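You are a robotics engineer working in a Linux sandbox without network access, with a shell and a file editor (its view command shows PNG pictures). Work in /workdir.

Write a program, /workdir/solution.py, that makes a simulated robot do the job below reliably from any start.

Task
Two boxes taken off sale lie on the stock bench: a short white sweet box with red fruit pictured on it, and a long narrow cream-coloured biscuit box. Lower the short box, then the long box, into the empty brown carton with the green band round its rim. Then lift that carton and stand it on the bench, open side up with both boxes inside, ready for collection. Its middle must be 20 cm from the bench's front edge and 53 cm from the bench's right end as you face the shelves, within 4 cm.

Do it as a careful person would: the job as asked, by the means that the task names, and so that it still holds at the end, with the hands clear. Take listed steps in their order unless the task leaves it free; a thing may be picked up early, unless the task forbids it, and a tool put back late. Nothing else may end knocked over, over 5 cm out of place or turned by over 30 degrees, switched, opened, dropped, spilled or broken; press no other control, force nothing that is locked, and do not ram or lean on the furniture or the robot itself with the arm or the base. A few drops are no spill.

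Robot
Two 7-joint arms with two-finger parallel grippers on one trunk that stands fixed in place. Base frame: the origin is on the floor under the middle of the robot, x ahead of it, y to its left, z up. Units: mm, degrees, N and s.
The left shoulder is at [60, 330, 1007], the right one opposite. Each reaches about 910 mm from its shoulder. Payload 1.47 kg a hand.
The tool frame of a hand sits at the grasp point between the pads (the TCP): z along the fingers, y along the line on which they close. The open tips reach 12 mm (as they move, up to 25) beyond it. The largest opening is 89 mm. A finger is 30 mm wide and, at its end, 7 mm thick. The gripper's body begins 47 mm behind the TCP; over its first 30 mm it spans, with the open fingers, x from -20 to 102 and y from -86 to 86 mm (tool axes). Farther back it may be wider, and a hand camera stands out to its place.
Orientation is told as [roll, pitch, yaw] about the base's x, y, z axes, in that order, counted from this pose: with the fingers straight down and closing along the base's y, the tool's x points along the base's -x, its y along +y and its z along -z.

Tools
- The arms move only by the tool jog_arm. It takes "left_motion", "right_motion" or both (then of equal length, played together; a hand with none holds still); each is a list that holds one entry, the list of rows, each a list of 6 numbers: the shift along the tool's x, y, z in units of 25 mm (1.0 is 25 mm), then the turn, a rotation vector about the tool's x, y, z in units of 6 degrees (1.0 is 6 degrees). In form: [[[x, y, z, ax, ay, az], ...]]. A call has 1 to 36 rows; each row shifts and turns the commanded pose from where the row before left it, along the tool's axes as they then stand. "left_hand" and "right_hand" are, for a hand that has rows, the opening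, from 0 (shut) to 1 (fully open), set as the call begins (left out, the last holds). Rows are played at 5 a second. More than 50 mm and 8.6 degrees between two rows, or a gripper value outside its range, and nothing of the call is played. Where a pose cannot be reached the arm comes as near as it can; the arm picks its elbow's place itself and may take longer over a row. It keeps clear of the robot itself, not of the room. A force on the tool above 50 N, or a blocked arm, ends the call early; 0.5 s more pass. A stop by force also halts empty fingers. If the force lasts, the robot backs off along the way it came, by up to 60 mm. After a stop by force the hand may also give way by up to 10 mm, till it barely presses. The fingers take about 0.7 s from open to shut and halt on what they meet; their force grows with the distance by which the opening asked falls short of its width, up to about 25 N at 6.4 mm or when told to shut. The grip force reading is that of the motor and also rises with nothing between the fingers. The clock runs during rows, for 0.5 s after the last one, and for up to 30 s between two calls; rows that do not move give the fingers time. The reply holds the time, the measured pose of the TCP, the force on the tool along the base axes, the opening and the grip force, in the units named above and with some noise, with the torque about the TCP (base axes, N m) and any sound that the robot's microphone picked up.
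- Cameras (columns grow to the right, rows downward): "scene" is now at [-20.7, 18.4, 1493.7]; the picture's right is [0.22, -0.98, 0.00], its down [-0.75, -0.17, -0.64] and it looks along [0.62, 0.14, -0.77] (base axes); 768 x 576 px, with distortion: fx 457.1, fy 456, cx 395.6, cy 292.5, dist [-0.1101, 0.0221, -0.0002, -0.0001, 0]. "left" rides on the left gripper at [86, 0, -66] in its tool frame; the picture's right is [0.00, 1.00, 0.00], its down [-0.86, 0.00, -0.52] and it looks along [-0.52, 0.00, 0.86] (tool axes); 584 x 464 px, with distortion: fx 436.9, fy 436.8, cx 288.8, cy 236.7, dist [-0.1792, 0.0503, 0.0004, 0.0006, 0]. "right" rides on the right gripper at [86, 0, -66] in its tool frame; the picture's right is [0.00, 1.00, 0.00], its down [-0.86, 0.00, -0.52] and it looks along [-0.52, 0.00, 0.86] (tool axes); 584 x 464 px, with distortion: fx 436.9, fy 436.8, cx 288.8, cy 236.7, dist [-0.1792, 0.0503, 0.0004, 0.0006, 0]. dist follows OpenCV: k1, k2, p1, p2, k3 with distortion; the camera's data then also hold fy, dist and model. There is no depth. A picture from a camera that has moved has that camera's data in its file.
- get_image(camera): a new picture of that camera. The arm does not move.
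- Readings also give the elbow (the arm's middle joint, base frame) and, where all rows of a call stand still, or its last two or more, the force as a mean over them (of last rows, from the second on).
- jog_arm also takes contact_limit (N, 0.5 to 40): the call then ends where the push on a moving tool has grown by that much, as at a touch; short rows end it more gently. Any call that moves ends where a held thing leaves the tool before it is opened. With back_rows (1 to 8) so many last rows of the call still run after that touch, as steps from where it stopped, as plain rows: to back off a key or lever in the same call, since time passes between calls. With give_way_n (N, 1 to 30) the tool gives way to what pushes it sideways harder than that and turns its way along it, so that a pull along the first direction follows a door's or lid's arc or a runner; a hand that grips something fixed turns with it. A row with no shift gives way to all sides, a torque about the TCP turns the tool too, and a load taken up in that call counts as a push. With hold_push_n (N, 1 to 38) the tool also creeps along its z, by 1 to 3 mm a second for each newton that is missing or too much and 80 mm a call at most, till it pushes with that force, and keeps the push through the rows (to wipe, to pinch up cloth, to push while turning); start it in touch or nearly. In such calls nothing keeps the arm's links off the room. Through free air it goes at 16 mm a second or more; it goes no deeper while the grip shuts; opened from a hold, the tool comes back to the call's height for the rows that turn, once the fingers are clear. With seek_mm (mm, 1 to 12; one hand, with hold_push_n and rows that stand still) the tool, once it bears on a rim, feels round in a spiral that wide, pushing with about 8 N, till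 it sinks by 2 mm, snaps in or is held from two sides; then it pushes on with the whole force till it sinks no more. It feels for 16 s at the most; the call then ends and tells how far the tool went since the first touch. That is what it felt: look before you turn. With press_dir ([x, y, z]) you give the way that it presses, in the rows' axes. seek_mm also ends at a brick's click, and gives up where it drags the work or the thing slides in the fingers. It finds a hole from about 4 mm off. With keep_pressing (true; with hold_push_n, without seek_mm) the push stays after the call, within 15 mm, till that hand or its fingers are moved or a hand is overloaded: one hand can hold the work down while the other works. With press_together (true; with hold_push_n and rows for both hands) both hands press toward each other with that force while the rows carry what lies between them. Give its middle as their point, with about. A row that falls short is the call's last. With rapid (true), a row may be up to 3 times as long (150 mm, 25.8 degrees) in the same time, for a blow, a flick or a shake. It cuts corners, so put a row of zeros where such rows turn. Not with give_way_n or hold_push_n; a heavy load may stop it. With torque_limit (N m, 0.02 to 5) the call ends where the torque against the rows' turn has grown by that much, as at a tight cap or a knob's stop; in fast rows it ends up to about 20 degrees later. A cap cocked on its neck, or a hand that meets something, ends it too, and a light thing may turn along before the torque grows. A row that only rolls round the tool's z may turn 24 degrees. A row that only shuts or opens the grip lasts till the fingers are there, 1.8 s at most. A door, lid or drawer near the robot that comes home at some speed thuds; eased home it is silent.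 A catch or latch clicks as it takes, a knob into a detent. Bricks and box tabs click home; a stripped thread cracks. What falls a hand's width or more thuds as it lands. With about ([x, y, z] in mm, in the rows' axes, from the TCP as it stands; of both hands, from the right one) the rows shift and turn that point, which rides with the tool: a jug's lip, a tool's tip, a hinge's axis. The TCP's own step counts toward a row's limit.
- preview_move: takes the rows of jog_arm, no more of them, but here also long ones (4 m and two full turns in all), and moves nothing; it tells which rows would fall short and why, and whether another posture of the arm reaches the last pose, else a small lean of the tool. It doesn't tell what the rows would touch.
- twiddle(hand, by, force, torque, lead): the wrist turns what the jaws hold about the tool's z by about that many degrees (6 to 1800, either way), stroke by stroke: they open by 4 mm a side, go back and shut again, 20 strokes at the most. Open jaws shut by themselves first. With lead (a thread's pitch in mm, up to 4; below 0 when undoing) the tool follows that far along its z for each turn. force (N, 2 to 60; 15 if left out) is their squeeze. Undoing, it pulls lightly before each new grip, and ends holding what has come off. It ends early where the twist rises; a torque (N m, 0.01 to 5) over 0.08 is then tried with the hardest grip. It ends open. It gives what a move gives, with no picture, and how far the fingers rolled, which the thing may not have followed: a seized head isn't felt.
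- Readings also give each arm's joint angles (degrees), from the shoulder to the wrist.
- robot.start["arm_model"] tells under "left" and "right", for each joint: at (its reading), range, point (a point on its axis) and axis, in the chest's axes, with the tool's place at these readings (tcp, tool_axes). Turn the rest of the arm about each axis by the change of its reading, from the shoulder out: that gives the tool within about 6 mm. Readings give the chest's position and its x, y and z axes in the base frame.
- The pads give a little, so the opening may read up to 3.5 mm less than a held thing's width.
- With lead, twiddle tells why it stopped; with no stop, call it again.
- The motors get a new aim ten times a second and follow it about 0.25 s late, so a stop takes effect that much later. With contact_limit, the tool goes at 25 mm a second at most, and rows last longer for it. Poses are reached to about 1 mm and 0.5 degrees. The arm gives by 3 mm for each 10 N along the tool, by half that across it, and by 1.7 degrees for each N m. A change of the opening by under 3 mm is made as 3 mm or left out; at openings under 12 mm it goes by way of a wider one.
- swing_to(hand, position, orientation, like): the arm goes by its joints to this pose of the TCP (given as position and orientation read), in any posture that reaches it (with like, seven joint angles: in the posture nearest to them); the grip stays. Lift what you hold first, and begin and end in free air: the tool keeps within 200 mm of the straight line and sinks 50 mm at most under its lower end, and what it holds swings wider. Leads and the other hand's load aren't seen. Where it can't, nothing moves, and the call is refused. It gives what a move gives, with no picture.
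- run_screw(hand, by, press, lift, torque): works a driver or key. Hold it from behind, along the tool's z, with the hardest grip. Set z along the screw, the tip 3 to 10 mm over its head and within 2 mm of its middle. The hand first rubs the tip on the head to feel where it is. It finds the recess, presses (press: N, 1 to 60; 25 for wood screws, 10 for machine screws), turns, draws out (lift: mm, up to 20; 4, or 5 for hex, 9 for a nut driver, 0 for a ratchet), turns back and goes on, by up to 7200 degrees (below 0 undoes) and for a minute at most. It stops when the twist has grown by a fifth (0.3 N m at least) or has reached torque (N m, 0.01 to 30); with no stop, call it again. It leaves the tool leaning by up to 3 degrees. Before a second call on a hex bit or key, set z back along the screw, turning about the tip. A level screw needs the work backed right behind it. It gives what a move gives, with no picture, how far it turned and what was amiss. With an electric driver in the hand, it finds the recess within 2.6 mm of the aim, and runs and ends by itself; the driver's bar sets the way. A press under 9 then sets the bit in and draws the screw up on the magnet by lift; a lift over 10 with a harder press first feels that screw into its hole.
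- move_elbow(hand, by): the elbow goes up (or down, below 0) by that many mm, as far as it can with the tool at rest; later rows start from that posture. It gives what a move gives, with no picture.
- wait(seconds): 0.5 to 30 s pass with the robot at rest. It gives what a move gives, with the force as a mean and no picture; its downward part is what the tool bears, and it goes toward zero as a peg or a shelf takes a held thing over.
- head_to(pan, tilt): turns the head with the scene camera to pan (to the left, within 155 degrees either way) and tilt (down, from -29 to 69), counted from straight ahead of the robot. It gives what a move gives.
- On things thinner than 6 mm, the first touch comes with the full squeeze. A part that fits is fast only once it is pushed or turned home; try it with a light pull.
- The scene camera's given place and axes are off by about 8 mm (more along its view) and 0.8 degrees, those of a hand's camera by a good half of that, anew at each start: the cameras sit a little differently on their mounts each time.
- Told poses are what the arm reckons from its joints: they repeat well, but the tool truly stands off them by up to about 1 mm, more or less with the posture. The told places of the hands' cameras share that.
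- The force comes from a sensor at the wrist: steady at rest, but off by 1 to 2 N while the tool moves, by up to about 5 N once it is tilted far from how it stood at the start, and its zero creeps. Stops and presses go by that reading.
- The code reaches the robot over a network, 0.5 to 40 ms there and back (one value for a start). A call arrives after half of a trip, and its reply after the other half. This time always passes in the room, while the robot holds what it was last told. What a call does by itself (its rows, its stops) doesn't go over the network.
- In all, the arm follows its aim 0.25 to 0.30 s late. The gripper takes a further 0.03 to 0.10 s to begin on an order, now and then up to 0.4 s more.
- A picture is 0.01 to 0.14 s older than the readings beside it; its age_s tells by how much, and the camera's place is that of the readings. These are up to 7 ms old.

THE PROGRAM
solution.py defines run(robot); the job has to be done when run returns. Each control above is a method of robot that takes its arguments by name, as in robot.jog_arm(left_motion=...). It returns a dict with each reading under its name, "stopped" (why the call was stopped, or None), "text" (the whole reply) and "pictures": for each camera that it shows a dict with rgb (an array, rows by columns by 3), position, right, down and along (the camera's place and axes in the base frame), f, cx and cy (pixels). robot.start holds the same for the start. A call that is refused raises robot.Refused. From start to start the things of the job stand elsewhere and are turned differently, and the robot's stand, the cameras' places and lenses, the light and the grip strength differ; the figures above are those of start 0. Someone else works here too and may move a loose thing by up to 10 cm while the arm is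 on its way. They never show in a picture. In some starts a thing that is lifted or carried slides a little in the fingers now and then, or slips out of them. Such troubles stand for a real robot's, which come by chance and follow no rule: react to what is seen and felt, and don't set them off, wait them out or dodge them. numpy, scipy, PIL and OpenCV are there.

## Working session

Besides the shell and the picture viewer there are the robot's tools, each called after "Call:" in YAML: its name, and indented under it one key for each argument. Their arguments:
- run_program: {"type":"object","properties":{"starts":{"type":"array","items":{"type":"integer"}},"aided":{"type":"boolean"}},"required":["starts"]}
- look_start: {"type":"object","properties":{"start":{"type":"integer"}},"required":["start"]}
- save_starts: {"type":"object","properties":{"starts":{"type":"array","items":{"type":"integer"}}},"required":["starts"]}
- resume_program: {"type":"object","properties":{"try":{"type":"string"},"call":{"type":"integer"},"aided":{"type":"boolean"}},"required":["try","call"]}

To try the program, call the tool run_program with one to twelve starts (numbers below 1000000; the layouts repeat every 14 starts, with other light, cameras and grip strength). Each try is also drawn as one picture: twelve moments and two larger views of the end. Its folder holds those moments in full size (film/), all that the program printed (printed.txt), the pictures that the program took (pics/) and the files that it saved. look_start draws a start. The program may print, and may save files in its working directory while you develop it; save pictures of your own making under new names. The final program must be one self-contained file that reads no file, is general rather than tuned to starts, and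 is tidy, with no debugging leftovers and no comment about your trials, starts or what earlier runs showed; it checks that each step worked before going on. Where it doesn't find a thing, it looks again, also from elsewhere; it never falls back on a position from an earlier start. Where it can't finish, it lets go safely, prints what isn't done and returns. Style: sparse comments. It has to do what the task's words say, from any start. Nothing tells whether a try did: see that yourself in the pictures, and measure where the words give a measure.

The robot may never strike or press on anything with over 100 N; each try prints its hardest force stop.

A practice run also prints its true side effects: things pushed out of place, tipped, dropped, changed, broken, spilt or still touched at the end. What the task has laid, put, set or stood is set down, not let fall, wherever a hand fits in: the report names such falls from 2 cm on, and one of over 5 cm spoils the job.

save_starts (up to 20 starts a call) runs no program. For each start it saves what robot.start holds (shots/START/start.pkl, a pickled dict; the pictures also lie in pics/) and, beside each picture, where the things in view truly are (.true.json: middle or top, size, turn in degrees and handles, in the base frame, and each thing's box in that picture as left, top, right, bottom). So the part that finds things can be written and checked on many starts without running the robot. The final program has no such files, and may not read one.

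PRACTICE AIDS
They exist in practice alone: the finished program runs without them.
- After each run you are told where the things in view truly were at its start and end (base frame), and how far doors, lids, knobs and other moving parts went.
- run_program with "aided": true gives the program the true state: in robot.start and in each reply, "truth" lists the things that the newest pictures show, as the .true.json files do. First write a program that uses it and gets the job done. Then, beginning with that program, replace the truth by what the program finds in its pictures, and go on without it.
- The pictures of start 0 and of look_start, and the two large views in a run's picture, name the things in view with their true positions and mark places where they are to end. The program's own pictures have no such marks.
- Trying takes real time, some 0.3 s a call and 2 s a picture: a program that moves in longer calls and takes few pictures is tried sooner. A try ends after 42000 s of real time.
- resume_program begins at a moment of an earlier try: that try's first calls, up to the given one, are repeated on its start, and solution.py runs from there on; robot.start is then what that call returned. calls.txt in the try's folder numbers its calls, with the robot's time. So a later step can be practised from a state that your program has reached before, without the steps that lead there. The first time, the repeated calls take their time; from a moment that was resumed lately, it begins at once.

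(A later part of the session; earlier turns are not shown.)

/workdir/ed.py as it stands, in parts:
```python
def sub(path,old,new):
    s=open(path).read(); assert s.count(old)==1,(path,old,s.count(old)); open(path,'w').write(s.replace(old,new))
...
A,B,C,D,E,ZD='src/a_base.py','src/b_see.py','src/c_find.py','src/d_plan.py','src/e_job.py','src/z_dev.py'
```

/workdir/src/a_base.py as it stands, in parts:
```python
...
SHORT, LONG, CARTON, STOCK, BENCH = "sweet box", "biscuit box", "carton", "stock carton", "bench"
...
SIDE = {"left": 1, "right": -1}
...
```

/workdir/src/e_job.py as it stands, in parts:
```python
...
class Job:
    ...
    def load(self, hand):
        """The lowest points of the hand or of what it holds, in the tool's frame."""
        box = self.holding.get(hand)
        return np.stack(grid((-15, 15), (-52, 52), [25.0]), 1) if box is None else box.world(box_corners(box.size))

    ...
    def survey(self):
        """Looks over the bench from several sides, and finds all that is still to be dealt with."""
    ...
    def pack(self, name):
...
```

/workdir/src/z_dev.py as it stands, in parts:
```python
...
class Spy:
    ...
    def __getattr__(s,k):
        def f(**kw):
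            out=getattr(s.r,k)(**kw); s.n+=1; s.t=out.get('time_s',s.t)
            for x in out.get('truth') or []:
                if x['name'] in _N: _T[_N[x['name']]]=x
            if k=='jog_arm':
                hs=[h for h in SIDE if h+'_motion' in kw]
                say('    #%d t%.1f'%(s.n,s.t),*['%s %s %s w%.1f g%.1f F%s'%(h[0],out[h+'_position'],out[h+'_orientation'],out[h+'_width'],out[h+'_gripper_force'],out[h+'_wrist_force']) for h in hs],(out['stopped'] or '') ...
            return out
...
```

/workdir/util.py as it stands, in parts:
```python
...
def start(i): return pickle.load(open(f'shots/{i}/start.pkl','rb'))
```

Call:
run_program:
  starts: [38,39,40,41,42,43,44,45,46,47,48,52]
  aided: true

```text
start 38: the program ran to its end; ended at 348 s after 179 calls; force stops 0; side effects: none; picture: runs/023_start38/film.png
truly, at the start (base frame, mm): haw sweet box middle [708.0, -330.0, 805.0], turned 102.0 degrees; green-banded carton middle [663.0, -132.0, 900.0], turned -91.0 degrees; cream biscuit box middle [504.0, 345.0, 803.0], turned 175.0 degrees; stock bench top [768.0, -50.0, 780.0], turned -90.0 degrees
truly, at the end (base frame, mm): haw sweet box middle [549.0, -211.0, 810.0]; green-banded carton middle [609.0, -201.0, 900.0], turned -91.0 degrees; cream biscuit box middle [652.0, -203.0, 808.0]; stock bench top [768.0, -50.0, 780.0], turned -90.0 degrees; surface spray trigger middle [698.0, 610.0, 1005.0], turned to -0.0 degrees (shut 0.0, open 20.0); front flap of the carton of toast middle [799.0, -575.0, 1086.0], turned to 9.0 degrees (shut -90.0, open 60.0)
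truly, parts that move: front flap of the carton of toast turns from -90 (shut) to 60 (open) degrees: 9 at the start, 9 to 9 on the way, 9 at the end; surface spray trigger turns from 0 (shut) to 20 (open) degrees: -0 at the start, -0 to -0 on the way, -0 at the end; left flap of the carton of toast turns from -90 (shut) to 60 (open) degrees: 5 at the start, 5 to 5 on the way, 5 at the end; right bench cupboard door turns from 0 (shut) to 108 (open) degrees: 0 at the start, 0 to 0 on the way, 0 at the end; left bench cupboard door turns from 0 (shut) to 108 (open) degrees: 0 at the start, 0 to 0 on the way, 0 at the end; print key slides from 0 (shut) to 4 (open) mm: -0 at the start, -0 to -0 on the way, -0 at the end; printer power switch slides from 0 (shut) to 14 (open) mm: 14 at the start, 14 to 14 on the way, 14 at the end; printer lid turns from 0 (shut) to 105 (open) degrees: -0 at the start, -0 to -0 on the way, -0 at the end
Looking again: the biscuit box needs a better grip
Done: both boxes lie in the carton, and it stands ready for collection.

start 39: the program ran to its end; ended at 235 s after 123 calls; force stops 0; side effects: none; picture: runs/023_start39/film.png
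truly, at the start (base frame, mm): haw sweet box middle [664.0, -370.0, 805.0], turned 10.0 degrees; green-banded carton middle [612.0, 1.0, 900.0], turned 103.0 degrees; cream biscuit box middle [775.0, 326.0, 803.0], turned 24.0 degrees
truly, at the end (base frame, mm): haw sweet box middle [609.0, -168.0, 810.0]; green-banded carton middle [659.0, -150.0, 900.0], turned 102.0 degrees; cream biscuit box middle [701.0, -139.0, 808.0]; stock bench top [818.0, 0.0, 780.0], turned -90.0 degrees
truly, parts that move: front flap of the carton of toast turns from -90 (shut) to 60 (open) degrees: 9 at the start, 9 to 9 on the way, 9 at the end; left flap of the carton of toast turns from -90 (shut) to 60 (open) degrees: 5 at the start, 5 to 5 on the way, 5 at the end; right bench cupboard door turns from 0 (shut) to 108 (open) degrees: 0 at the start, 0 to 0 on the way, 0 at the end; left bench cupboard door turns from 0 (shut) to 108 (open) degrees: 0 at the start, 0 to 0 on the way, 0 at the end; surface spray trigger turns from 0 (shut) to 20 (open) degrees: -0 at the start, -0 to -0 on the way, -0 at the end; print key slides from 0 (shut) to 4 (open) mm: -0 at the start, -0 to -0 on the way, -0 at the end; printer lid turns from 0 (shut) to 105 (open) degrees: -0 at the start, -0 to -0 on the way, -0 at the end; printer power switch slides from 0 (shut) to 14 (open) mm: 14 at the start, 14 to 14 on the way, 14 at the end
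Done: both boxes lie in the carton, and it stands ready for collection.

start 40: the program ran to its end; ended at 301 s after 155 calls; force stops 0; side effects: none; picture: runs/023_start40/film.png
truly, at the start (base frame, mm): haw sweet box middle [767.0, -236.0, 805.0], turned -83.0 degrees; green-banded carton middle [627.0, -10.0, 900.0], turned -12.0 degrees; cream biscuit box middle [507.0, 323.0, 803.0], turned -78.0 degrees; stock bench top [768.0, -50.0, 780.0], turned -90.0 degrees
truly, at the end (base frame, mm): haw sweet box middle [604.0, -246.0, 810.0]; green-banded carton middle [609.0, -200.0, 900.0], turned -12.0 degrees; cream biscuit box middle [618.0, -153.0, 808.0]; stock bench top [768.0, -50.0, 780.0], turned -90.0 degrees; surface spray trigger middle [698.0, 610.0, 1005.0], turned to -0.0 degrees (shut 0.0, open 20.0); front flap of the carton of toast middle [799.0, -575.0, 1086.0], turned to 9.0 degrees (shut -90.0, open 60.0)
truly, parts that move: front flap of the carton of toast turns from -90 (shut) to 60 (open) degrees: 9 at the start, 9 to 9 on the way, 9 at the end; surface spray trigger turns from 0 (shut) to 20 (open) degrees: -0 at the start, -0 to -0 on the way, -0 at the end; left flap of the carton of toast turns from -90 (shut) to 60 (open) degrees: 5 at the start, 5 to 5 on the way, 5 at the end; left bench cupboard door turns from 0 (shut) to 108 (open) degrees: 0 at the start, 0 to 0 on the way, 0 at the end; print key slides from 0 (shut) to 4 (open) mm: -0 at the start, -0 to -0 on the way, -0 at the end; printer power switch slides from 0 (shut) to 14 (open) mm: 14 at the start, 14 to 14 on the way, 14 at the end; printer lid turns from 0 (shut) to 105 (open) degrees: -0 at the start, -0 to -0 on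 the way, -0 at the end; top drawer slides from 0 (shut) to 475 (open) mm: 0 at the start, 0 to 0 on the way, 0 at the end
Looking again: the biscuit box has been moved
Done: both boxes lie in the carton, and it stands ready for collection.

start 41: the program ran to its end; ended at 1438 s after 685 calls; force stops 0; side effects: none; picture: runs/023_start41/film.png
truly, at the start (base frame, mm): haw sweet box middle [570.0, -454.0, 805.0], turned 12.0 degrees; green-banded carton middle [615.0, 29.0, 900.0], turned -174.0 degrees; cream biscuit box middle [525.0, 417.0, 803.0], turned 138.0 degrees; stock bench top [767.0, -50.0, 780.0], turned -90.0 degrees
truly, at the end (base frame, mm): haw sweet box middle [539.0, -448.0, 805.0]; green-banded carton middle [615.0, 29.0, 900.0], turned -174.0 degrees; cream biscuit box middle [525.0, 417.0, 803.0], turned 138.0 degrees; stock bench top [767.0, -50.0, 780.0], turned -90.0 degrees; surface spray trigger middle [698.0, 610.0, 1005.0], turned to -0.0 degrees (shut 0.0, open 20.0); front flap of the carton of toast middle [799.0, -575.0, 1086.0], turned to 9.0 degrees (shut -90.0, open 60.0)
truly, parts that move: front flap of the carton of toast turns from -90 (shut) to 60 (open) degrees: 9 at the start, 9 to 9 on the way, 9 at the end; surface spray trigger turns from 0 (shut) to 20 (open) degrees: -0 at the start, -0 to -0 on the way, -0 at the end; left flap of the carton of toast turns from -90 (shut) to 60 (open) degrees: 5 at the start, 5 to 5 on the way, 5 at the end; right bench cupboard door turns from 0 (shut) to 108 (open) degrees: 0 at the start, 0 to 0 on the way, 0 at the end
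Looking again: the right arm fell short
Looking again: the right arm fell short
Looking again: the right arm fell short
Looking again: the right arm fell short
Looking again: the right arm fell short
Looking again: the right arm fell short
Looking again: the right arm fell short
Looking again: the right arm fell short
Looking again: the right arm fell short
Looking again: the right arm fell short
Looking again: the right arm fell short
Looking again: the right arm fell short
Not done (too much went wrong): the sweet box is not in the carton; the biscuit box is not in the carton; the carton does not stand at its place

start 42: the program ran to its end; ended at 241 s after 122 calls; force stops 0; side effects: none; picture: runs/023_start42/film.png
truly, at the start (base frame, mm): haw sweet box middle [726.0, -246.0, 805.0], turned -145.0 degrees; green-banded carton middle [606.0, 53.0, 900.0], turned -164.0 degrees; cream biscuit box middle [557.0, 414.0, 803.0], turned 80.0 degrees; stock bench top [767.0, -50.0, 780.0], turned -90.0 degrees
truly, at the end (base frame, mm): haw sweet box middle [586.0, -159.0, 810.0]; green-banded carton middle [610.0, -202.0, 900.0], turned -164.0 degrees; cream biscuit box middle [624.0, -244.0, 808.0]; stock bench top [767.0, -50.0, 780.0], turned -90.0 degrees; surface spray trigger middle [698.0, 610.0, 1005.0], turned to -0.0 degrees (shut 0.0, open 20.0); front flap of the carton of toast middle [799.0, -575.0, 1086.0], turned to 9.0 degrees (shut -90.0, open 60.0)
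truly, parts that move: front flap of the carton of toast turns from -90 (shut) to 60 (open) degrees: 9 at the start, 9 to 9 on the way, 9 at the end; surface spray trigger turns from 0 (shut) to 20 (open) degrees: -0 at the start, -0 to -0 on the way, -0 at the end; left flap of the carton of toast turns from -90 (shut) to 60 (open) degrees: 5 at the start, 5 to 5 on the way, 5 at the end; print key slides from 0 (shut) to 4 (open) mm: -0 at the start, -0 to -0 on the way, -0 at the end; top drawer slides from 0 (shut) to 475 (open) mm: 0 at the start, 0 to 0 on the way, 0 at the end; printer power switch slides from 0 (shut) to 14 (open) mm: 14 at the start, 14 to 14 on the way, 14 at the end; printer lid turns from 0 (shut) to 105 (open) degrees: -0 at the start, -0 to -0 on the way, -0 at the end; left bench cupboard door turns from 0 (shut) to 108 (open) degrees: 0 at the start, 0 to 0 on the way, 0 at the end
Done: both boxes lie in the carton, and it stands ready for collection.

start 43: the program ran to its end; ended at 307 s after 156 calls; force stops 0; side effects: none; picture: runs/023_start43/film.png
truly, at the start (base frame, mm): haw sweet box middle [633.0, -165.0, 805.0], turned -60.0 degrees; green-banded carton middle [610.0, 92.0, 900.0], turned -107.0 degrees; cream biscuit box middle [452.0, 470.0, 803.0], turned -105.0 degrees; stock bench top [767.0, 0.0, 780.0], turned -90.0 degrees
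truly, at the end (base frame, mm): haw sweet box middle [561.0, -141.0, 810.0]; green-banded carton middle [611.0, -148.0, 900.0], turned -106.0 degrees; cream biscuit box middle [649.0, -163.0, 808.0]; stock bench top [767.0, 0.0, 780.0], turned -90.0 degrees; front flap of the carton of toast middle [799.0, -525.0, 1086.0], turned to 9.0 degrees (shut -90.0, open 60.0)
truly, parts that move: front flap of the carton of toast turns from -90 (shut) to 60 (open) degrees: 9 at the start, 9 to 9 on the way, 9 at the end; left flap of the carton of toast turns from -90 (shut) to 60 (open) degrees: 5 at the start, 5 to 5 on the way, 5 at the end; right bench cupboard door turns from 0 (shut) to 108 (open) degrees: 0 at the start, 0 to 0 on the way, 0 at the end; print key slides from 0 (shut) to 4 (open) mm: -0 at the start, -0 to -0 on the way, -0 at the end; top drawer slides from 0 (shut) to 475 (open) mm: 0 at the start, 0 to 0 on the way, 0 at the end; left bench cupboard door turns from 0 (shut) to 108 (open) degrees: 0 at the start, 0 to 0 on the way, 0 at the end; surface spray trigger turns from 0 (shut) to 20 (open) degrees: -0 at the start, -0 to -0 on the way, -0 at the end; printer power switch slides from 0 (shut) to 14 (open) mm: 14 at the start, 14 to 14 on the way, 14 at the end
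Looking again: the biscuit box has been moved
Done: both boxes lie in the carton, and it stands ready for collection.

start 44: the program ran to its end; ended at 434 s after 228 calls; force stops 0; side effects: none; picture: runs/023_start44/film.png
truly, at the start (base frame, mm): haw sweet box middle [635.0, -315.0, 805.0], turned 23.0 degrees; green-banded carton middle [620.0, -5.0, 900.0], turned -89.0 degrees; cream biscuit box middle [721.0, 300.0, 803.0], turned -2.0 degrees
truly, at the end (base frame, mm): haw sweet box middle [607.0, -208.0, 810.0]; green-banded carton middle [660.0, -200.0, 900.0], turned -89.0 degrees; cream biscuit box middle [704.0, -198.0, 808.0]; stock bench top [817.0, -50.0, 780.0], turned -90.0 degrees
truly, parts that move: front flap of the carton of toast turns from -90 (shut) to 60 (open) degrees: 9 at the start, 9 to 9 on the way, 9 at the end; left flap of the carton of toast turns from -90 (shut) to 60 (open) degrees: 5 at the start, 5 to 5 on the way, 5 at the end; surface spray trigger turns from 0 (shut) to 20 (open) degrees: -0 at the start, -0 to -0 on the way, -0 at the end; right bench cupboard door turns from 0 (shut) to 108 (open) degrees: 0 at the start, 0 to 0 on the way, 0 at the end; left bench cupboard door turns from 0 (shut) to 108 (open) degrees: 0 at the start, 0 to 0 on the way, 0 at the end; print key slides from 0 (shut) to 4 (open) mm: -0 at the start, -0 to -0 on the way, -0 at the end; printer power switch slides from 0 (shut) to 14 (open) mm: 14 at the start, 14 to 14 on the way, 14 at the end; printer lid turns from 0 (shut) to 105 (open) degrees: -0 at the start, -0 to -0 on the way, -0 at the end
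Looking again: the sweet box has been moved
Looking again: the load slipped out of the fingers
Looking again: the load slipped out of the fingers
Done: both boxes lie in the carton, and it stands ready for collection.

start 45: the program ran to its end; ended at 231 s after 121 calls; force stops 0; side effects: none; picture: runs/023_start45/film.png
truly, at the start (base frame, mm): haw sweet box middle [698.0, -406.0, 805.0], turned 79.0 degrees; green-banded carton middle [556.0, 91.0, 900.0], turned 93.0 degrees; cream biscuit box middle [571.0, 365.0, 803.0], turned -162.0 degrees
truly, at the end (base frame, mm): haw sweet box middle [661.0, -156.0, 810.0]; green-banded carton middle [609.0, -149.0, 900.0], turned 94.0 degrees; cream biscuit box middle [568.0, -148.0, 808.0]; stock bench top [767.0, 0.0, 780.0], turned -90.0 degrees; front flap of the carton of toast middle [799.0, -525.0, 1086.0], turned to 9.0 degrees (shut -90.0, open 60.0)
truly, parts that move: front flap of the carton of toast turns from -90 (shut) to 60 (open) degrees: 9 at the start, 9 to 9 on the way, 9 at the end; left flap of the carton of toast turns from -90 (shut) to 60 (open) degrees: 5 at the start, 5 to 5 on the way, 5 at the end; right flap of the carton of toast turns from -90 (shut) to 60 (open) degrees: 7 at the start, 7 to 7 on the way, 7 at the end; back flap of the carton of toast turns from -90 (shut) to 60 (open) degrees: 1 at the start, 1 to 1 on the way, 1 at the end; print key slides from 0 (shut) to 4 (open) mm: -0 at the start, -0 to -0 on the way, -0 at the end; top drawer slides from 0 (shut) to 475 (open) mm: 0 at the start, 0 to 0 on the way, 0 at the end; printer power switch slides from 0 (shut) to 14 (open) mm: 14 at the start, 14 to 14 on the way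, 14 at the end; left bench cupboard door turns from 0 (shut) to 108 (open) degrees: 0 at the start, 0 to 0 on the way, 0 at the end
Done: both boxes lie in the carton, and it stands ready for collection.

start 46: the program ran to its end; ended at 247 s after 124 calls; force stops 0; side effects: none; picture: runs/023_start46/film.png
truly, at the start (base frame, mm): haw sweet box middle [738.0, -215.0, 805.0], turned -126.0 degrees; green-banded carton middle [458.0, 29.0, 900.0], turned -2.0 degrees; cream biscuit box middle [405.0, 397.0, 803.0], turned -87.0 degrees
truly, at the end (base frame, mm): haw sweet box middle [574.0, -157.0, 810.0]; green-banded carton middle [559.0, -199.0, 900.0], turned -2.0 degrees; cream biscuit box middle [559.0, -247.0, 808.0]; stock bench top [718.0, -50.0, 780.0], turned -90.0 degrees; front flap of the carton of toast middle [749.0, -575.0, 1086.0], turned to 9.0 degrees (shut -90.0, open 60.0); surface spray trigger middle [648.0, 610.0, 1005.0], turned to -0.0 degrees (shut 0.0, open 20.0)
truly, parts that move: front flap of the carton of toast turns from -90 (shut) to 60 (open) degrees: 9 at the start, 9 to 9 on the way, 9 at the end; surface spray trigger turns from 0 (shut) to 20 (open) degrees: -0 at the start, -0 to -0 on the way, -0 at the end; left flap of the carton of toast turns from -90 (shut) to 60 (open) degrees: 5 at the start, 5 to 5 on the way, 5 at the end; print key slides from 0 (shut) to 4 (open) mm: -0 at the start, -0 to -0 on the way, -0 at the end; top drawer slides from 0 (shut) to 475 (open) mm: 0 at the start, 0 to 0 on the way, 0 at the end; left bench cupboard door turns from 0 (shut) to 108 (open) degrees: 0 at the start, 0 to 0 on the way, 0 at the end; printer power switch slides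 from 0 (shut) to 14 (open) mm: 14 at the start, 14 to 14 on the way, 14 at the end; printer lid turns from 0 (shut) to 105 (open) degrees: -0 at the start, -0 to -0 on the way, -0 at the end
Done: both boxes lie in the carton, and it stands ready for collection.

start 47: the program ran to its end; ended at 310 s after 156 calls; force stops 0; side effects: none; picture: runs/023_start47/film.png
truly, at the start (base frame, mm): haw sweet box middle [756.0, -274.0, 805.0], turned -92.0 degrees; green-banded carton middle [562.0, -29.0, 900.0], turned 64.0 degrees; cream biscuit box middle [487.0, 327.0, 803.0], turned 35.0 degrees
truly, at the end (base frame, mm): haw sweet box middle [572.0, -234.0, 810.0]; green-banded carton middle [610.0, -253.0, 900.0], turned 64.0 degrees; cream biscuit box middle [655.0, -271.0, 808.0]; stock bench top [767.0, -100.0, 780.0], turned -90.0 degrees; surface spray trigger middle [698.0, 560.0, 1005.0], turned to -0.0 degrees (shut 0.0, open 20.0)
truly, parts that move: surface spray trigger turns from 0 (shut) to 20 (open) degrees: -0 at the start, -0 to -0 on the way, -0 at the end; front flap of the carton of toast turns from -90 (shut) to 60 (open) degrees: 9 at the start, 9 to 9 on the way, 9 at the end; left flap of the carton of toast turns from -90 (shut) to 60 (open) degrees: 5 at the start, 5 to 5 on the way, 5 at the end; right bench cupboard door turns from 0 (shut) to 108 (open) degrees: 0 at the start, 0 to 0 on the way, 0 at the end; print key slides from 0 (shut) to 4 (open) mm: -0 at the start, -0 to -0 on the way, -0 at the end; left bench cupboard door turns from 0 (shut) to 108 (open) degrees: 0 at the start, 0 to 0 on the way, 0 at the end; top drawer slides from 0 (shut) to 475 (open) mm: 0 at the start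, 0 to 0 on the way, 0 at the end; printer power switch slides from 0 (shut) to 14 (open) mm: 14 at the start, 14 to 14 on the way, 14 at the end
Looking again: something was in the way
Done: both boxes lie in the carton, and it stands ready for collection.

start 48: the program ran to its end; ended at 232 s after 123 calls; force stops 0; side effects: none; picture: runs/023_start48/film.png
truly, at the start (base frame, mm): haw sweet box middle [752.0, -226.0, 805.0], turned -100.0 degrees; green-banded carton middle [628.0, 90.0, 900.0], turned 101.0 degrees; cream biscuit box middle [555.0, 411.0, 803.0], turned -118.0 degrees; stock bench top [767.0, 0.0, 780.0], turned -90.0 degrees
truly, at the end (base frame, mm): haw sweet box middle [560.0, -167.0, 810.0]; green-banded carton middle [611.0, -150.0, 900.0], turned 101.0 degrees; cream biscuit box middle [653.0, -142.0, 808.0]; stock bench top [767.0, 0.0, 780.0], turned -90.0 degrees; front flap of the carton of toast middle [799.0, -525.0, 1086.0], turned to 9.0 degrees (shut -90.0, open 60.0)
truly, parts that move: front flap of the carton of toast turns from -90 (shut) to 60 (open) degrees: 9 at the start, 9 to 9 on the way, 9 at the end; left flap of the carton of toast turns from -90 (shut) to 60 (open) degrees: 5 at the start, 5 to 5 on the way, 5 at the end; print key slides from 0 (shut) to 4 (open) mm: -0 at the start, -0 to -0 on the way, -0 at the end; top drawer slides from 0 (shut) to 475 (open) mm: 0 at the start, 0 to 0 on the way, 0 at the end; left bench cupboard door turns from 0 (shut) to 108 (open) degrees: 0 at the start, 0 to 0 on the way, 0 at the end; surface spray trigger turns from 0 (shut) to 20 (open) degrees: -0 at the start, -0 to -0 on the way, -0 at the end; printer power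 switch slides from 0 (shut) to 14 (open) mm: 14 at the start, 14 to 14 on the way, 14 at the end; printer lid turns from 0 (shut) to 105 (open) degrees: -0 at the start, -0 to -0 on the way, -0 at the end
Done: both boxes lie in the carton, and it stands ready for collection.

start 52: the program ran to its end; ended at 351 s after 179 calls; force stops 0; side effects: none; picture: runs/023_start52/film.png
truly, at the start (base frame, mm): haw sweet box middle [708.0, -330.0, 805.0], turned 102.0 degrees; green-banded carton middle [663.0, -132.0, 900.0], turned -91.0 degrees; cream biscuit box middle [504.0, 345.0, 803.0], turned 175.0 degrees; stock bench top [768.0, -50.0, 780.0], turned -90.0 degrees
truly, at the end (base frame, mm): haw sweet box middle [547.0, -205.0, 810.0]; green-banded carton middle [609.0, -200.0, 900.0], turned -91.0 degrees; cream biscuit box middle [651.0, -200.0, 808.0]; stock bench top [768.0, -50.0, 780.0], turned -90.0 degrees; surface spray trigger middle [698.0, 610.0, 1005.0], turned to -0.0 degrees (shut 0.0, open 20.0); front flap of the carton of toast middle [799.0, -575.0, 1086.0], turned to 9.0 degrees (shut -90.0, open 60.0)
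truly, parts that move: front flap of the carton of toast turns from -90 (shut) to 60 (open) degrees: 9 at the start, 9 to 9 on the way, 9 at the end; surface spray trigger turns from 0 (shut) to 20 (open) degrees: -0 at the start, -0 to -0 on the way, -0 at the end; left flap of the carton of toast turns from -90 (shut) to 60 (open) degrees: 5 at the start, 5 to 5 on the way, 5 at the end; left bench cupboard door turns from 0 (shut) to 108 (open) degrees: 0 at the start, 0 to 0 on the way, 0 at the end; right bench cupboard door turns from 0 (shut) to 108 (open) degrees: 0 at the start, 0 to 0 on the way, 0 at the end; print key slides from 0 (shut) to 4 (open) mm: -0 at the start, -0 to -0 on the way, -0 at the end; printer power switch slides from 0 (shut) to 14 (open) mm: 14 at the start, 14 to 14 on the way, 14 at the end; printer lid turns from 0 (shut) to 105 (open) degrees: -0 at the start, -0 to -0 on the way, -0 at the end
Looking again: the biscuit box needs a better grip
Done: both boxes lie in the carton, and it stands ready for collection.
```

```bash
cd /workdir && sed -n 13,42p runs/023_start41/trace.txt | cut -c1-260; echo; grep -B1 "^mishap" runs/023_start41/trace.txt | grep -v "^mishap\|^--" | cut -c1-150 | tail -10; echo; grep -B2 "^mishap" runs/023_start44/trace.txt | cut -c1-200; grep -B1 "^mishap" runs/023_start47/trace.txt | cut -c1-200
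```

```text
find sweet box q0.89 [ 569.3 -453.2  805. ] 102.4 err [-0.7  0.8  0. ] 0.4 tilt 0 views 5
clutter 290
plan left inf 49.8 94.2 [np.float64(0.0), np.float64(0.0)] 74.0
plan right 0.9 50.2 94.2 [np.float64(0.0), np.float64(0.0)] 74.0
    #27 t44.8 r [569.8, -451.9, 1124.8] [-0.1, 0.1, -77.3] w74.0 g0.1 F[0.0, -0.1, 0.4] 
    #28 t54.7 r [569.3, -453.5, 891.5] [0.3, -0.1, -77.4] w74.0 g0.1 F[0.1, 0.3, 0.0] 
find sweet box q0.78 [ 569.2 -452.7  805. ] 102.5 err [-0.8  1.3  0. ] 0.5 tilt 0 views 2
    #32 t59.6 r [569.9, -452.7, 817.4] [-0.2, 0.0, -77.5] w74.0 g0.1 F[0.1, -0.1, 0.0] 
    #33 t61.4 r [569.9, -452.8, 817.6] [-0.2, 0.0, -77.5] w46.8 g6.5 F[-0.1, -0.6, 1.9] 
grasped 0 0
    #36 t65.7 r [569.1, -453.7, 1094.9] [-0.1, 0.0, -77.8] w46.4 g6.4 F[0.1, -0.4, -1.1] 
held [ 0.  0. 12.] -> [ 0.1  0.  12.5] [-0.  -0.2  0.2] q0.89 err [-0.   1.1  1. ] nan tilt None
spot 48.6 [ 42. -12. -90.] 90.0
    #39 t76.3 r [607.5, -61.2, 1096.8] [0.4, -0.3, -15.7] w46.4 g6.0 F[0.1, -0.4, -0.9]  right hand out of reach, approached as far as the arm can: row 19 (row 19: joint 1 at its end (1 is at the shoulder); short by 8.0 mm and 1.0 degrees)
mishap the right arm fell short
held [ 0.  0. 12.] -> [ 0.2 -0.  12.1] [-0.   0.4 -0.5] q0.88 err [-1.7 -0.3  0.8] nan tilt None
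find carton q0.81 [615.3  29.9 900. ] 95.8 err [0.3 0.9 0. ] -0.2 tilt 0 views 2
    #45 t86.8 r [568.9, -453.4, 1094.9] [-0.2, -0.5, -60.4] w46.4 g6.2 F[-0.1, 0.1, -1.1] 
held [ 0.  0. 12.] -> [ 0.5  0.  12.1] [0.  0.2 0.5] q0.88 err [-1.2  1.9  1.4] nan tilt None
find carton q0.82 [615.6  30.1 900. ] 95.9 err [0.6 1.1 0. ] -0.1 tilt 0 views 2
    #51 t94.6 r [570.1, -453.7, 1095.1] [0.0, -0.1, -59.9] w46.4 g5.4 F[0.1, -0.3, -1.0] 
    #52 t103.9 r [569.8, -452.6, 882.4] [0.0, -0.1, -59.4] w46.4 g5.5 F[0.2, 0.0, -1.0] 
    #53 t107.4 r [569.8, -453.2, 817.3] [0.3, -0.3, -59.4] w46.4 g5.4 F[-0.7, 0.0, 0.8] stopped in row 4 (right hand): the force on the tool changed by as much 
down 0.2 [0.3 0.4 0.2]
    #54 t109.0 r [569.7, -453.2, 817.3] [0.3, -0.3, -59.4] w63.6 g0.1 F[0.0, 0.0, 0.0] 
    #55 t112.0 r [569.6, -454.3, 1083.7] [0.4, -0.3, -59.4] w63.6 g0.1 F[0.2, -0.4, -0.4] 
    #56 t113.4 l [459.7, 369.1, 1259.9] [-0.3, -12.0, -74.8] w88.8 g0.0 F[0.6, -0.4, -0.3] r [569.6, -453.9, 1083.9] [0.4, -0.3, -59.4] w66.5 g0.1 F[0.1, -0.3, -0.2] 
    #57 t120.8 l [459.5, 369.0, 1259.9] [0.2, -12.1, -74.9] w88.8 g0.0 F[-0.1, -0.5, 0.3] r [460.4, -370.4, 1259.5] [0.3, -12.0, 74.9] w88.3 g0.1 F[0.0, -0.3, -0.1] 
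    #59 t127.8 l [470.1, 230.2, 1249.8] [0.1, 7.8, 79.4] w88.8 g0.0 F[-0.1, -0.7, 0.5] r [470.1, -229.1, 1250.4] [0.1, 7.8, -80.0] w88.3 g0.0 F[0.1, -0.5, -0.3] 
    #63 t132.3 l [539.7, 319.7, 1279.0] [0.2, 33.0, -179.6] w88.8 g0.0 F[-0.6, -1.1, 0.2] r [539.7, -321.0, 1280.0] [-0.1, 32.7, 179.9] w88.3 g0.0 F[0.0, 0.1, -0.3] 

    #153 t321.9 r [605.8, -59.8, 1094.6] [0.1, 0.1, -164.1] w46.4 g6.4 F[0.1, -0.4, -1.2]  right hand out of reach, approached as far as the arm can: 
    #210 t437.6 r [608.4, -59.0, 1096.1] [-0.4, 0.7, 175.7] w46.4 g6.3 F[0.2, -0.2, -1.0]  right hand out of reach, approached as far as the arm can: 
    #267 t553.0 r [592.2, -70.1, 1102.3] [-1.9, -3.8, -171.5] w46.0 g6.0 F[-0.3, 0.1, -1.0]  right hand out of reach, approached as far as the arm can
    #324 t677.2 r [592.3, -67.5, 1100.6] [-1.1, -4.4, 172.5] w46.0 g3.2 F[0.0, -0.3, -2.2]  right hand out of reach, approached as far as the arm can:
    #381 t796.7 r [591.9, -74.4, 1102.3] [-2.0, -3.2, -148.0] w46.8 g5.2 F[-1.1, 0.1, -1.6]  right hand out of reach, approached as far as the arm can
    #438 t915.7 r [591.1, -69.7, 1101.2] [-0.1, -4.6, 166.2] w46.4 g5.4 F[-0.7, 0.8, -1.0]  right hand out of reach, approached as far as the arm can:
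    #495 t1033.5 r [609.9, -64.9, 1093.5] [0.1, 0.2, -167.2] w46.4 g5.1 F[-1.0, -0.1, -2.0]  right hand out of reach, approached as far as the arm can
    #552 t1155.2 r [593.6, -76.9, 1100.2] [1.0, -4.6, 158.0] w46.8 g4.7 F[-0.9, 0.3, -1.3]  right hand out of reach, approached as far as the arm can:
    #609 t1271.2 r [609.3, -64.5, 1094.6] [0.0, 0.0, -176.6] w46.8 g5.4 F[-0.7, 0.5, -2.1]  right hand out of reach, approached as far as the arm can:
    #667 t1400.0 r [603.0, -55.6, 1093.5] [-0.1, 0.2, 176.9] w46.4 g5.4 F[-0.9, -0.3, -1.3]  right hand out of reach, approached as far as the arm can

    #28 t53.3 r [635.3, -314.6, 890.6] [0.1, 0.2, 112.9] w74.0 g0.1 F[0.1, 0.3, 0.0] 
find sweet box q0.81 [ 581.6 -303.5  805. ] 116.0 err [0.6 0.5 0. ] -0.0 tilt 0 views 2
mishap the sweet box has been moved
--
    #66 t122.2 r [582.4, -303.0, 816.8] [-0.1, 0.0, 115.5] w74.0 g0.1 F[-0.1, 0.2, 0.3] 
    #67 t124.4 r [582.1, -303.2, 817.3] [0.0, 0.1, 115.5] w45.6 g1.6 F[0.1, -0.2, 0.0] stopped in row 4 (right hand): the held thing left the tool; the command
mishap the load slipped out of the fingers
--
    #144 t273.7 l [721.5, 300.3, 812.9] [0.2, 7.9, 178.5] w78.0 g0.1 F[-1.1, -0.3, 0.5] 
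    #145 t275.6 l [720.8, 299.9, 812.2] [0.3, 7.8, 178.5] w50.4 g4.5 F[-0.4, -0.4, 0.2] stopped in row 4 (left hand): the held thing left the tool; the commande
mishap the load slipped out of the fingers
    #32 t64.9 r [755.6, -275.7, 846.9] [-14.0, 8.1, 176.4] w78.9 g0.1 F[0.3, 0.5, 1.7] stopped in row 4 (right hand): the force on the tool changed by as much 
mishap something was in the way
```

```bash
cd /workdir && grep -n "left the tool" runs/023_start44/trace.txt | cut -c1-400; grep -n -B1 -A3 "^grasped" runs/023_start44/trace.txt | cut -c1-160; sed -n 36,41p runs/023_start41/calls.txt | cut -c1-400; sed -n 65,68p runs/023_start44/calls.txt | cut -c1-300; grep -m1 "joint 1" runs/023_start41/trace.txt | cut -c100-700; grep -c "out of reach" runs/02[123]*/trace.txt runs/01[89]*/trace.txt | grep -v ":0"; python3 - <<'E'
import pickle,numpy as np
s=pickle.load(open('shots/13/start.pkl','rb'))
for j in s['arm_model']['right']['joints'] if isinstance(s['arm_model']['right'],dict) and 'joints' in s['arm_model']['right'] else [s['arm_model']['right']]: print(j)
print([k for k in s])
E
cat kin.py | head -50
```

```text
44:    #67 t124.4 r [582.1, -303.2, 817.3] [0.0, 0.1, 115.5] w45.6 g1.6 F[0.1, -0.2, 0.0] stopped in row 4 (right hand): the held thing left the tool; the command
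100:    #145 t275.6 l [720.8, 299.9, 812.2] [0.3, 7.8, 178.5] w50.4 g4.5 F[-0.4, -0.4, 0.2] stopped in row 4 (left hand): the held thing left the tool; the commande
69-    #103 t193.8 r [582.8, -302.0, 817.2] [-0.2, -0.2, -64.4] w46.0 g4.2 F[-0.9, -0.3, 0.4] 
70:grasped 0 0
71-    #106 t197.8 r [582.6, -302.1, 1094.4] [-0.2, -0.1, -64.3] w46.0 g4.0 F[0.2, -0.1, -1.7] 
72-held [ 0.  0. 12.] -> [-0.2 -0.  11.7] [-0.  -0.1  0.1] q0.89 err [-0.4  0.4  1.2] nan tilt None
73-spot 65.5 [-54.  -6. -90.] 90.0
--
125-    #182 t348.4 l [711.7, 300.5, 813.4] [0.0, -0.1, 178.4] w45.6 g4.0 F[-1.0, -0.4, 2.3] 
126:grasped 0 0
127-    #185 t352.4 l [712.6, 301.1, 1103.6] [0.4, 8.2, 178.4] w45.6 g4.0 F[-0.5, -0.3, -1.4] 
128-held [10. -0. 10.] -> [10.7  0.  11. ] [0.  0.1 0.1] q0.82 err [ 0.8 -0.4  1. ] nan tilt None
129-spot 30.4 [ 42.  -0. -92.] -90.0
36 65.7 s jog_arm
37 66.7 s wait
38 66.8 s get_image
39 76.3 s jog_arm
40 77.4 s wait
41 77.4 s get_image
65 118.5 s get_image
66 122.2 s jog_arm
67 124.4 s jog_arm
68 126.0 s jog_arm
 out of reach, approached as far as the arm can: row 19 (row 19: joint 1 at its end (1 is at the shoulder); short by 8.0 mm and 1.0 degrees)
runs/023_start41/trace.txt:12
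{'at': [54.49, -19.78, -9.94, 75.83, -4.07, 123.57, -137.16], 'range': [[-175.0, 175.0], [-116.0, 118.0], [-175.0, 175.0], [-3.0, 181.0], [-175.0, 175.0], [-95.0, 178.0], [-175.0, 175.0]], 'point': [[60.0, -330.0, 0.0], [60.0, -330.0, 0.0], [2.4, -410.7, 275.7], [38.1, -376.4, 293.2], [219.4, -215.3, 547.2], [219.4, -215.3, 547.2], [275.2, -163.6, 450.2]], 'axis': [[0.0, 0.0, 1.0], [-0.814, 0.5809, 0.0], [-0.1965, -0.2754, 0.941], [-0.7074, 0.7044, 0.0584], [0.6102, 0.5669, 0.5535], [-0.6803, 0.7329, -0.0006], [0.0008, -0.0001, -1.0]], 'slides': [False, False, False, False, False, False, False], 'tcp': [275.3, -163.6, 300.4], 'tool_axes': [[-1.0, -0.0005, -0.0008], [-0.0005, 1.0, -0.0001], [0.0008, -0.0001, -1.0]]}
['stopped', 'text', 'time_s', 'left_position', 'left_orientation', 'left_wrist_force', 'left_ft_torque', 'left_width', 'left_gripper_force', 'left_joint angles', 'left_elbow', 'right_position', 'right_orientation', 'right_wrist_force', 'right_ft_torque', 'right_width', 'right_gripper_force', 'right_joint angles', 'right_elbow', 'chest position', 'chest axes', 'head pan, tilt', 'pictures', 'arm_model']
import numpy as np
from scipy.spatial.transform import Rotation as Rot
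R0=np.diag([-1.,1,-1])
def rpy2R(o): return Rot.from_euler('xyz',o,degrees=True).as_matrix()@R0
def R2rpy(R): return Rot.from_matrix(R@R0).as_euler('xyz',degrees=True)
def rot(axis,deg):
    a=np.asarray(axis,float); return Rot.from_rotvec(a/np.linalg.norm(a)*np.radians(deg)).as_matrix()
class Chain:
    def __init__(s,start,h):
        m=start['arm_model'][h]; C=np.array(start['chest axes']).T; c=np.array(start['chest position'])
        s.q0=np.array(m['at']); s.lim=np.array(m['range']); s.pt=np.array(m['point'])@C.T+c; s.ax=np.array(m['axis'])@C.T
        s.ax/=np.linalg.norm(s.ax,axis=1)[:,None]
        s.tcp=C@np.array(m['tcp'])+c; s.R=C@np.array(m['tool_axes']).T
    def fk(s,q):
        R=np.eye(3); t=np.zeros(3); P=[];A=[]
        for i in range(7):
            P.append(R@s.pt[i]+t); A.append(R@s.ax[i])
            Ri=rot(s.ax[i],q[i]-s.q0[i]); t=t+R@(s.pt[i]-Ri@s.pt[i]); R=R@Ri
        return R@s.tcp+t,R@s.R,np.array(P),np.array(A)
    def ik(s,p,R,q):
        q=np.array(q,float)
        for it in range(200):
            pp,RR,P,A=s.fk(q)
            e=np.r_[p-pp,200*Rot.from_matrix(R@RR.T).as_rotvec()]
            if np.linalg.norm(e)<.05: break
            J=np.vstack([np.cross(A,pp-P).T,200*A.T])
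            e*=min(1,40/np.linalg.norm(e))
            q=np.clip(q+np.degrees(J.T@np.linalg.solve(J@J.T+25*np.eye(6),e)),s.lim[:,0],s.lim[:,1])
        return q,np.linalg.norm(e)
```

```bash
cd /workdir && python3 - <<'E'
from ed import *
sub(ZD,"'%s %s %s w%.1f g%.1f F%s'%(h[0],out[h+'_position'],out[h+'_orientation'],out[h+'_width'],out[h+'_gripper_force'],out[h+'_wrist_force'])","'%s %s %s w%.1f g%.1f F%s q%s'%(h[0],out[h+'_position'],out[h+'_orientation'],out[h+'_width'],out[h+'_gripper_force'],out[h+'_wrist_force'],[round(a) for a in out[h+'_joint angles']])")
sub(ZD,"if k=='jog_arm':\n                hs=[h for h in SIDE if h+'_motion' in kw]","if k in('jog_arm','swing_to','move_elbow'):\n                hs=[h for h in SIDE if h+'_motion' in kw or kw.get('hand')==h]")
sub(ZD,"(out['stopped'] or '')[:72]","k*(k!='jog_arm'),(out['stopped'] or '')[:72]")
E
cat > src/y_survey.py <<'E'

def _work(self):
    self.survey()
    try: self.pack(SHORT)
    except Mishap as e: print(e, self.reading['text'][:900])
Job.work=_work
E
cat src/a_base.py src/b_see.py src/c_find.py src/d_plan.py src/e_job.py src/y_survey.py src/z_dev.py > solution.py; python3 - <<'E'
import pickle
for i in range(20):
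    s=pickle.load(open(f'shots/{i}/start.pkl','rb')); print(i,[round(a) for a in s['left_joint angles']],[round(a) for a in s['right_joint angles']])
E
```

```text
0 [57, -19, -20, 83, -7, 115, -145] [44, -18, -2, 84, -1, 114, -138]
1 [73, -25, -29, 89, -13, 113, -138] [34, -6, 3, 83, 0, 103, -142]
2 [37, -13, -2, 90, -1, 103, -145] [42, -14, -1, 73, 0, 121, -139]
3 [62, -21, -22, 95, -8, 104, -141] [50, -20, -6, 84, -2, 116, -137]
4 [45, -18, -3, 80, -1, 118, -138] [63, -18, -23, 93, -7, 104, -141]
5 [42, -14, 0, 78, 0, 116, -138] [75, -27, -29, 86, -15, 118, -138]
6 [52, -18, -9, 71, -4, 126, -138] [45, -11, -8, 88, -2, 103, -143]
7 [39, -15, 4, 86, 1, 108, -136] [77, -27, -30, 88, -14, 115, -137]
8 [43, -10, -6, 86, -1, 103, -143] [48, -19, -5, 82, -2, 117, -138]
9 [37, -4, 2, 81, 0, 103, -141] [71, -38, -24, 96, -17, 119, -137]
10 [35, -6, 3, 83, 0, 103, -142] [74, -21, -30, 82, -12, 117, -140]
11 [58, -17, -19, 92, -6, 104, -142] [65, -18, -25, 87, -8, 110, -141]
12 [46, -13, -3, 71, -1, 122, -138] [71, -25, -27, 91, -12, 112, -139]
13 [41, -10, -5, 87, -1, 103, -144] [54, -20, -10, 76, -4, 124, -137]
14 [46, -22, -5, 84, -2, 118, -139] [42, -12, -1, 70, 0, 122, -139]
15 [66, -20, -26, 80, -10, 118, -143] [41, -7, 5, 71, 1, 116, -134]
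16 [62, -21, -22, 95, -8, 105, -141] [39, -12, 1, 68, 0, 124, -140]
17 [40, -12, 1, 69, 0, 123, -139] [39, -14, 4, 80, 1, 114, -137]
18 [56, -19, -19, 90, -6, 108, -144] [38, -12, 3, 70, 1, 122, -139]
19 [42, -14, 1, 79, 0, 115, -137] [43, -16, -1, 75, 0, 120, -139]
```

Call:
run_program:
  starts: [41,27]
  aided: true

```text
start 41: the program ran to its end; ended at 58 s after 31 calls; force stops 0; side effects: none; picture: runs/024_start41/film.png
truly, at the start (base frame, mm): haw sweet box middle [570.0, -454.0, 805.0], turned 12.0 degrees; green-banded carton middle [615.0, 29.0, 900.0], turned -174.0 degrees; cream biscuit box middle [525.0, 417.0, 803.0], turned 138.0 degrees; stock bench top [767.0, -50.0, 780.0], turned -90.0 degrees
truly, at the end (base frame, mm): haw sweet box middle [474.0, -445.0, 805.0], turned 18.0 degrees; green-banded carton middle [615.0, 29.0, 900.0], turned -174.0 degrees; cream biscuit box middle [525.0, 417.0, 803.0], turned 138.0 degrees; stock bench top [767.0, -50.0, 780.0], turned -90.0 degrees; soft roll pack middle [759.0, -652.0, 800.0], turned -95.0 degrees; front flap of the carton of toast middle [799.0, -575.0, 1086.0], turned to 9.0 degrees (shut -90.0, open 60.0); layered toast pack middle [892.0, -514.0, 979.0], turned -90.0 degrees; carton of toast middle [960.0, -575.0, 900.0], turned -90.0 degrees; surface spray trigger middle [698.0, 610.0, 1005.0], turned to -0.0 degrees (shut 0.0, open 20.0); left flap of the carton of toast middle [960.0, -439.0, 1092.0], turned to 5.0 degrees (shut -90.0, open 60.0)
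truly, parts that move: front flap of the carton of toast turns from -90 (shut) to 60 (open) degrees: 9 at the start, 9 to 9 on the way, 9 at the end; surface spray trigger turns from 0 (shut) to 20 (open) degrees: -0 at the start, -0 to -0 on the way, -0 at the end; left flap of the carton of toast turns from -90 (shut) to 60 (open) degrees: 5 at the start, 5 to 5 on the way, 5 at the end
the sweet box has been moved time_s: 57.4
left_position: [459.1, 369.9, 1259.8]
left_orientation: [0.1, -12.0, -74.7]
left_wrist_force: [0.2, 0.0, 0.2]
left_mean force: [0.14, -0.14, 0.17]
left_ft_torque: [0.01, 0.02, -0.01]
left_width: 88.8
left_gripper_force: 0.0
left_joint angles: [1.4, -4.9, -13.8, 73.6, 11.5, 110.0, 97.0]
left_elbow: [86.0, 341.9, 1302.9]
right_position: [569.0, -452.9, 892.2]
right_orientation: [0.1, -0.2, -77.5]
right_wrist_force: [-0.2, -0.3, -0.1]
right_mean force: [-0.1, -0.15, 0.12]
right_ft_torque: [0.05, -0.02, 0.01]
right_width: 74.0
right_gripper_force: 0.0
right_joint angles: [104.6, -37.9, -106.3, 109.0, -40.8, 65.1, -88.5]
right_elbow: [156.9, -503.2, 1228.9]
chest position: [-0.0, -0.1, 1006.9]
chest axes: [[1.0, 0.0, 0.0], [0.0, 1.0, 0.0], [0.0, 0.0, 1.0]]
head pan, tilt: [-3.9, 48.1]
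Done: both boxes lie in the carton, and it stands ready for collection.

start 27: the program ran to its end; ended at 57 s after 31 calls; force stops 0; side effects: none; picture: runs/024_start27/film.png
truly, at the start (base frame, mm): haw sweet box middle [570.0, -454.0, 805.0], turned 13.0 degrees; green-banded carton middle [615.0, 29.0, 900.0], turned -174.0 degrees; cream biscuit box middle [525.0, 417.0, 803.0], turned 138.0 degrees; stock bench top [768.0, -50.0, 780.0], turned -90.0 degrees
truly, at the end (base frame, mm): haw sweet box middle [620.0, -423.0, 805.0], turned 11.0 degrees; green-banded carton middle [615.0, 29.0, 900.0], turned -174.0 degrees; cream biscuit box middle [525.0, 417.0, 803.0], turned 138.0 degrees; stock bench top [768.0, -50.0, 780.0], turned -90.0 degrees; soft roll pack middle [759.0, -652.0, 800.0], turned -95.0 degrees; front flap of the carton of toast middle [799.0, -575.0, 1086.0], turned to 9.0 degrees (shut -90.0, open 60.0); layered toast pack middle [893.0, -514.0, 979.0], turned -90.0 degrees; layered toast pack middle [891.0, -636.0, 982.0], turned -90.0 degrees; carton of toast middle [960.0, -575.0, 900.0], turned -90.0 degrees; surface spray trigger middle [698.0, 610.0, 1005.0], turned to -0.0 degrees (shut 0.0, open 20.0); left flap of the carton of toast middle [960.0, -438.0, 1092.0], turned to 5.0 degrees (shut -90.0, open 60.0)
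truly, parts that move: front flap of the carton of toast turns from -90 (shut) to 60 (open) degrees: 9 at the start, 9 to 9 on the way, 9 at the end; surface spray trigger turns from 0 (shut) to 20 (open) degrees: -0 at the start, -0 to -0 on the way, -0 at the end; left flap of the carton of toast turns from -90 (shut) to 60 (open) degrees: 5 at the start, 5 to 5 on the way, 5 at the end
the sweet box has been moved time_s: 56.5
left_position: [460.0, 370.5, 1259.7]
left_orientation: [0.2, -12.0, -75.1]
left_wrist_force: [0.4, -0.2, 0.2]
left_mean force: [0.38, -0.18, 0.14]
left_ft_torque: [0.02, 0.05, -0.01]
left_width: 88.9
left_gripper_force: 0.0
left_joint angles: [8.9, -5.0, -20.6, 73.5, 10.9, 109.9, 97.1]
left_elbow: [86.1, 344.9, 1303.0]
right_position: [570.1, -454.5, 891.8]
right_orientation: [0.0, -0.1, -77.5]
right_wrist_force: [0.1, 0.2, 0.0]
right_mean force: [0.15, 0.11, -0.07]
right_ft_torque: [-0.03, 0.02, 0.01]
right_width: 73.8
right_gripper_force: 0.0
right_joint angles: [105.9, -35.9, -108.7, 108.9, -38.3, 63.9, -90.1]
right_elbow: [159.0, -495.0, 1235.1]
chest position: [0.0, -0.0, 1006.8]
chest axes: [[1.0, 0.0, 0.0], [0.0, 1.0, 0.0], [0.0, 0.0, 1.0]]
head pan, tilt: [-4.0, 48.1]
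Done: both boxes lie in the carton, and it stands ready for collection.
```

```bash
cd /workdir && for s in 41 27; do echo $s; grep "^    #" runs/024_start$s/trace.txt | sed -E 's/ w[0-9.]+ g[0-9.]+ F\[[^]]*\]//g; s/\.[0-9]//g' | cut -c1-200; done
```

```text
41
    #2 t4 l [470, 230, 1249] [0, 8, 79] q[27, 0, -19, 69, 9, 111, -89] r [469, -229, 1249] [0, 8, -80] q[53, 0, -44, 69, 9, 111, -88]  
    #6 t9 l [540, 319, 1280] [0, 33, -179] q[16, -18, -11, 96, -6, 69, 6] r [540, -319, 1280] [-0, 33, 179] q[41, -21, -28, 96, -17, 70, 13]  
    #10 t13 l [459, 370, 1259] [0, -12, -74] q[1, -5, -14, 74, 12, 110, 97] r [460, -371, 1261] [0, -11, 74] q[23, -5, -33, 73, 10, 110, 98]  
    #15 t32 r [506, -438, 1297] [0, 33, 166] q[35, -26, -32, 95, -23, 75, 15]  
    #18 t34 r [436, -437, 1296] [0, 33, 166] q[32, -39, -24, 104, -28, 80, 19]  
    #21 t36 r [482, -508, 1297] [-0, 33, 166] q[37, -30, -39, 94, -25, 76, 9]  
    #27 t46 r [569, -453, 1124] [0, -0, -77] q[110, -30, -99, 76, -30, 98, -97]  
    #28 t56 r [569, -452, 892] [0, -0, -77] q[105, -38, -106, 109, -41, 65, -88]  
27
    #2 t3 l [470, 229, 1250] [0, 8, 80] q[34, 0, -26, 69, 9, 111, -88] r [469, -229, 1250] [0, 8, -79] q[51, 0, -42, 69, 9, 111, -89]  
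    #6 t8 l [540, 320, 1279] [0, 32, -179] q[25, -18, -17, 96, -10, 69, 8] r [539, -320, 1279] [0, 33, 179] q[40, -21, -27, 96, -16, 70, 12]  
    #10 t13 l [459, 370, 1259] [0, -12, -74] q[9, -5, -21, 74, 11, 110, 97] r [459, -369, 1261] [0, -11, 74] q[22, -5, -32, 72, 10, 111, 99]  
    #15 t31 r [507, -437, 1298] [0, 34, 166] q[35, -26, -32, 95, -23, 74, 16]  
    #18 t33 r [436, -439, 1297] [0, 33, 166] q[30, -38, -24, 103, -26, 79, 18]  
    #21 t35 r [482, -509, 1296] [-0, 33, 166] q[36, -30, -39, 94, -24, 76, 8]  
    #27 t45 r [571, -454, 1124] [0, -0, -77] q[111, -29, -101, 76, -29, 97, -98]  
    #28 t55 r [569, -454, 891] [0, -0, -77] q[106, -36, -109, 109, -38, 64, -90]  
```

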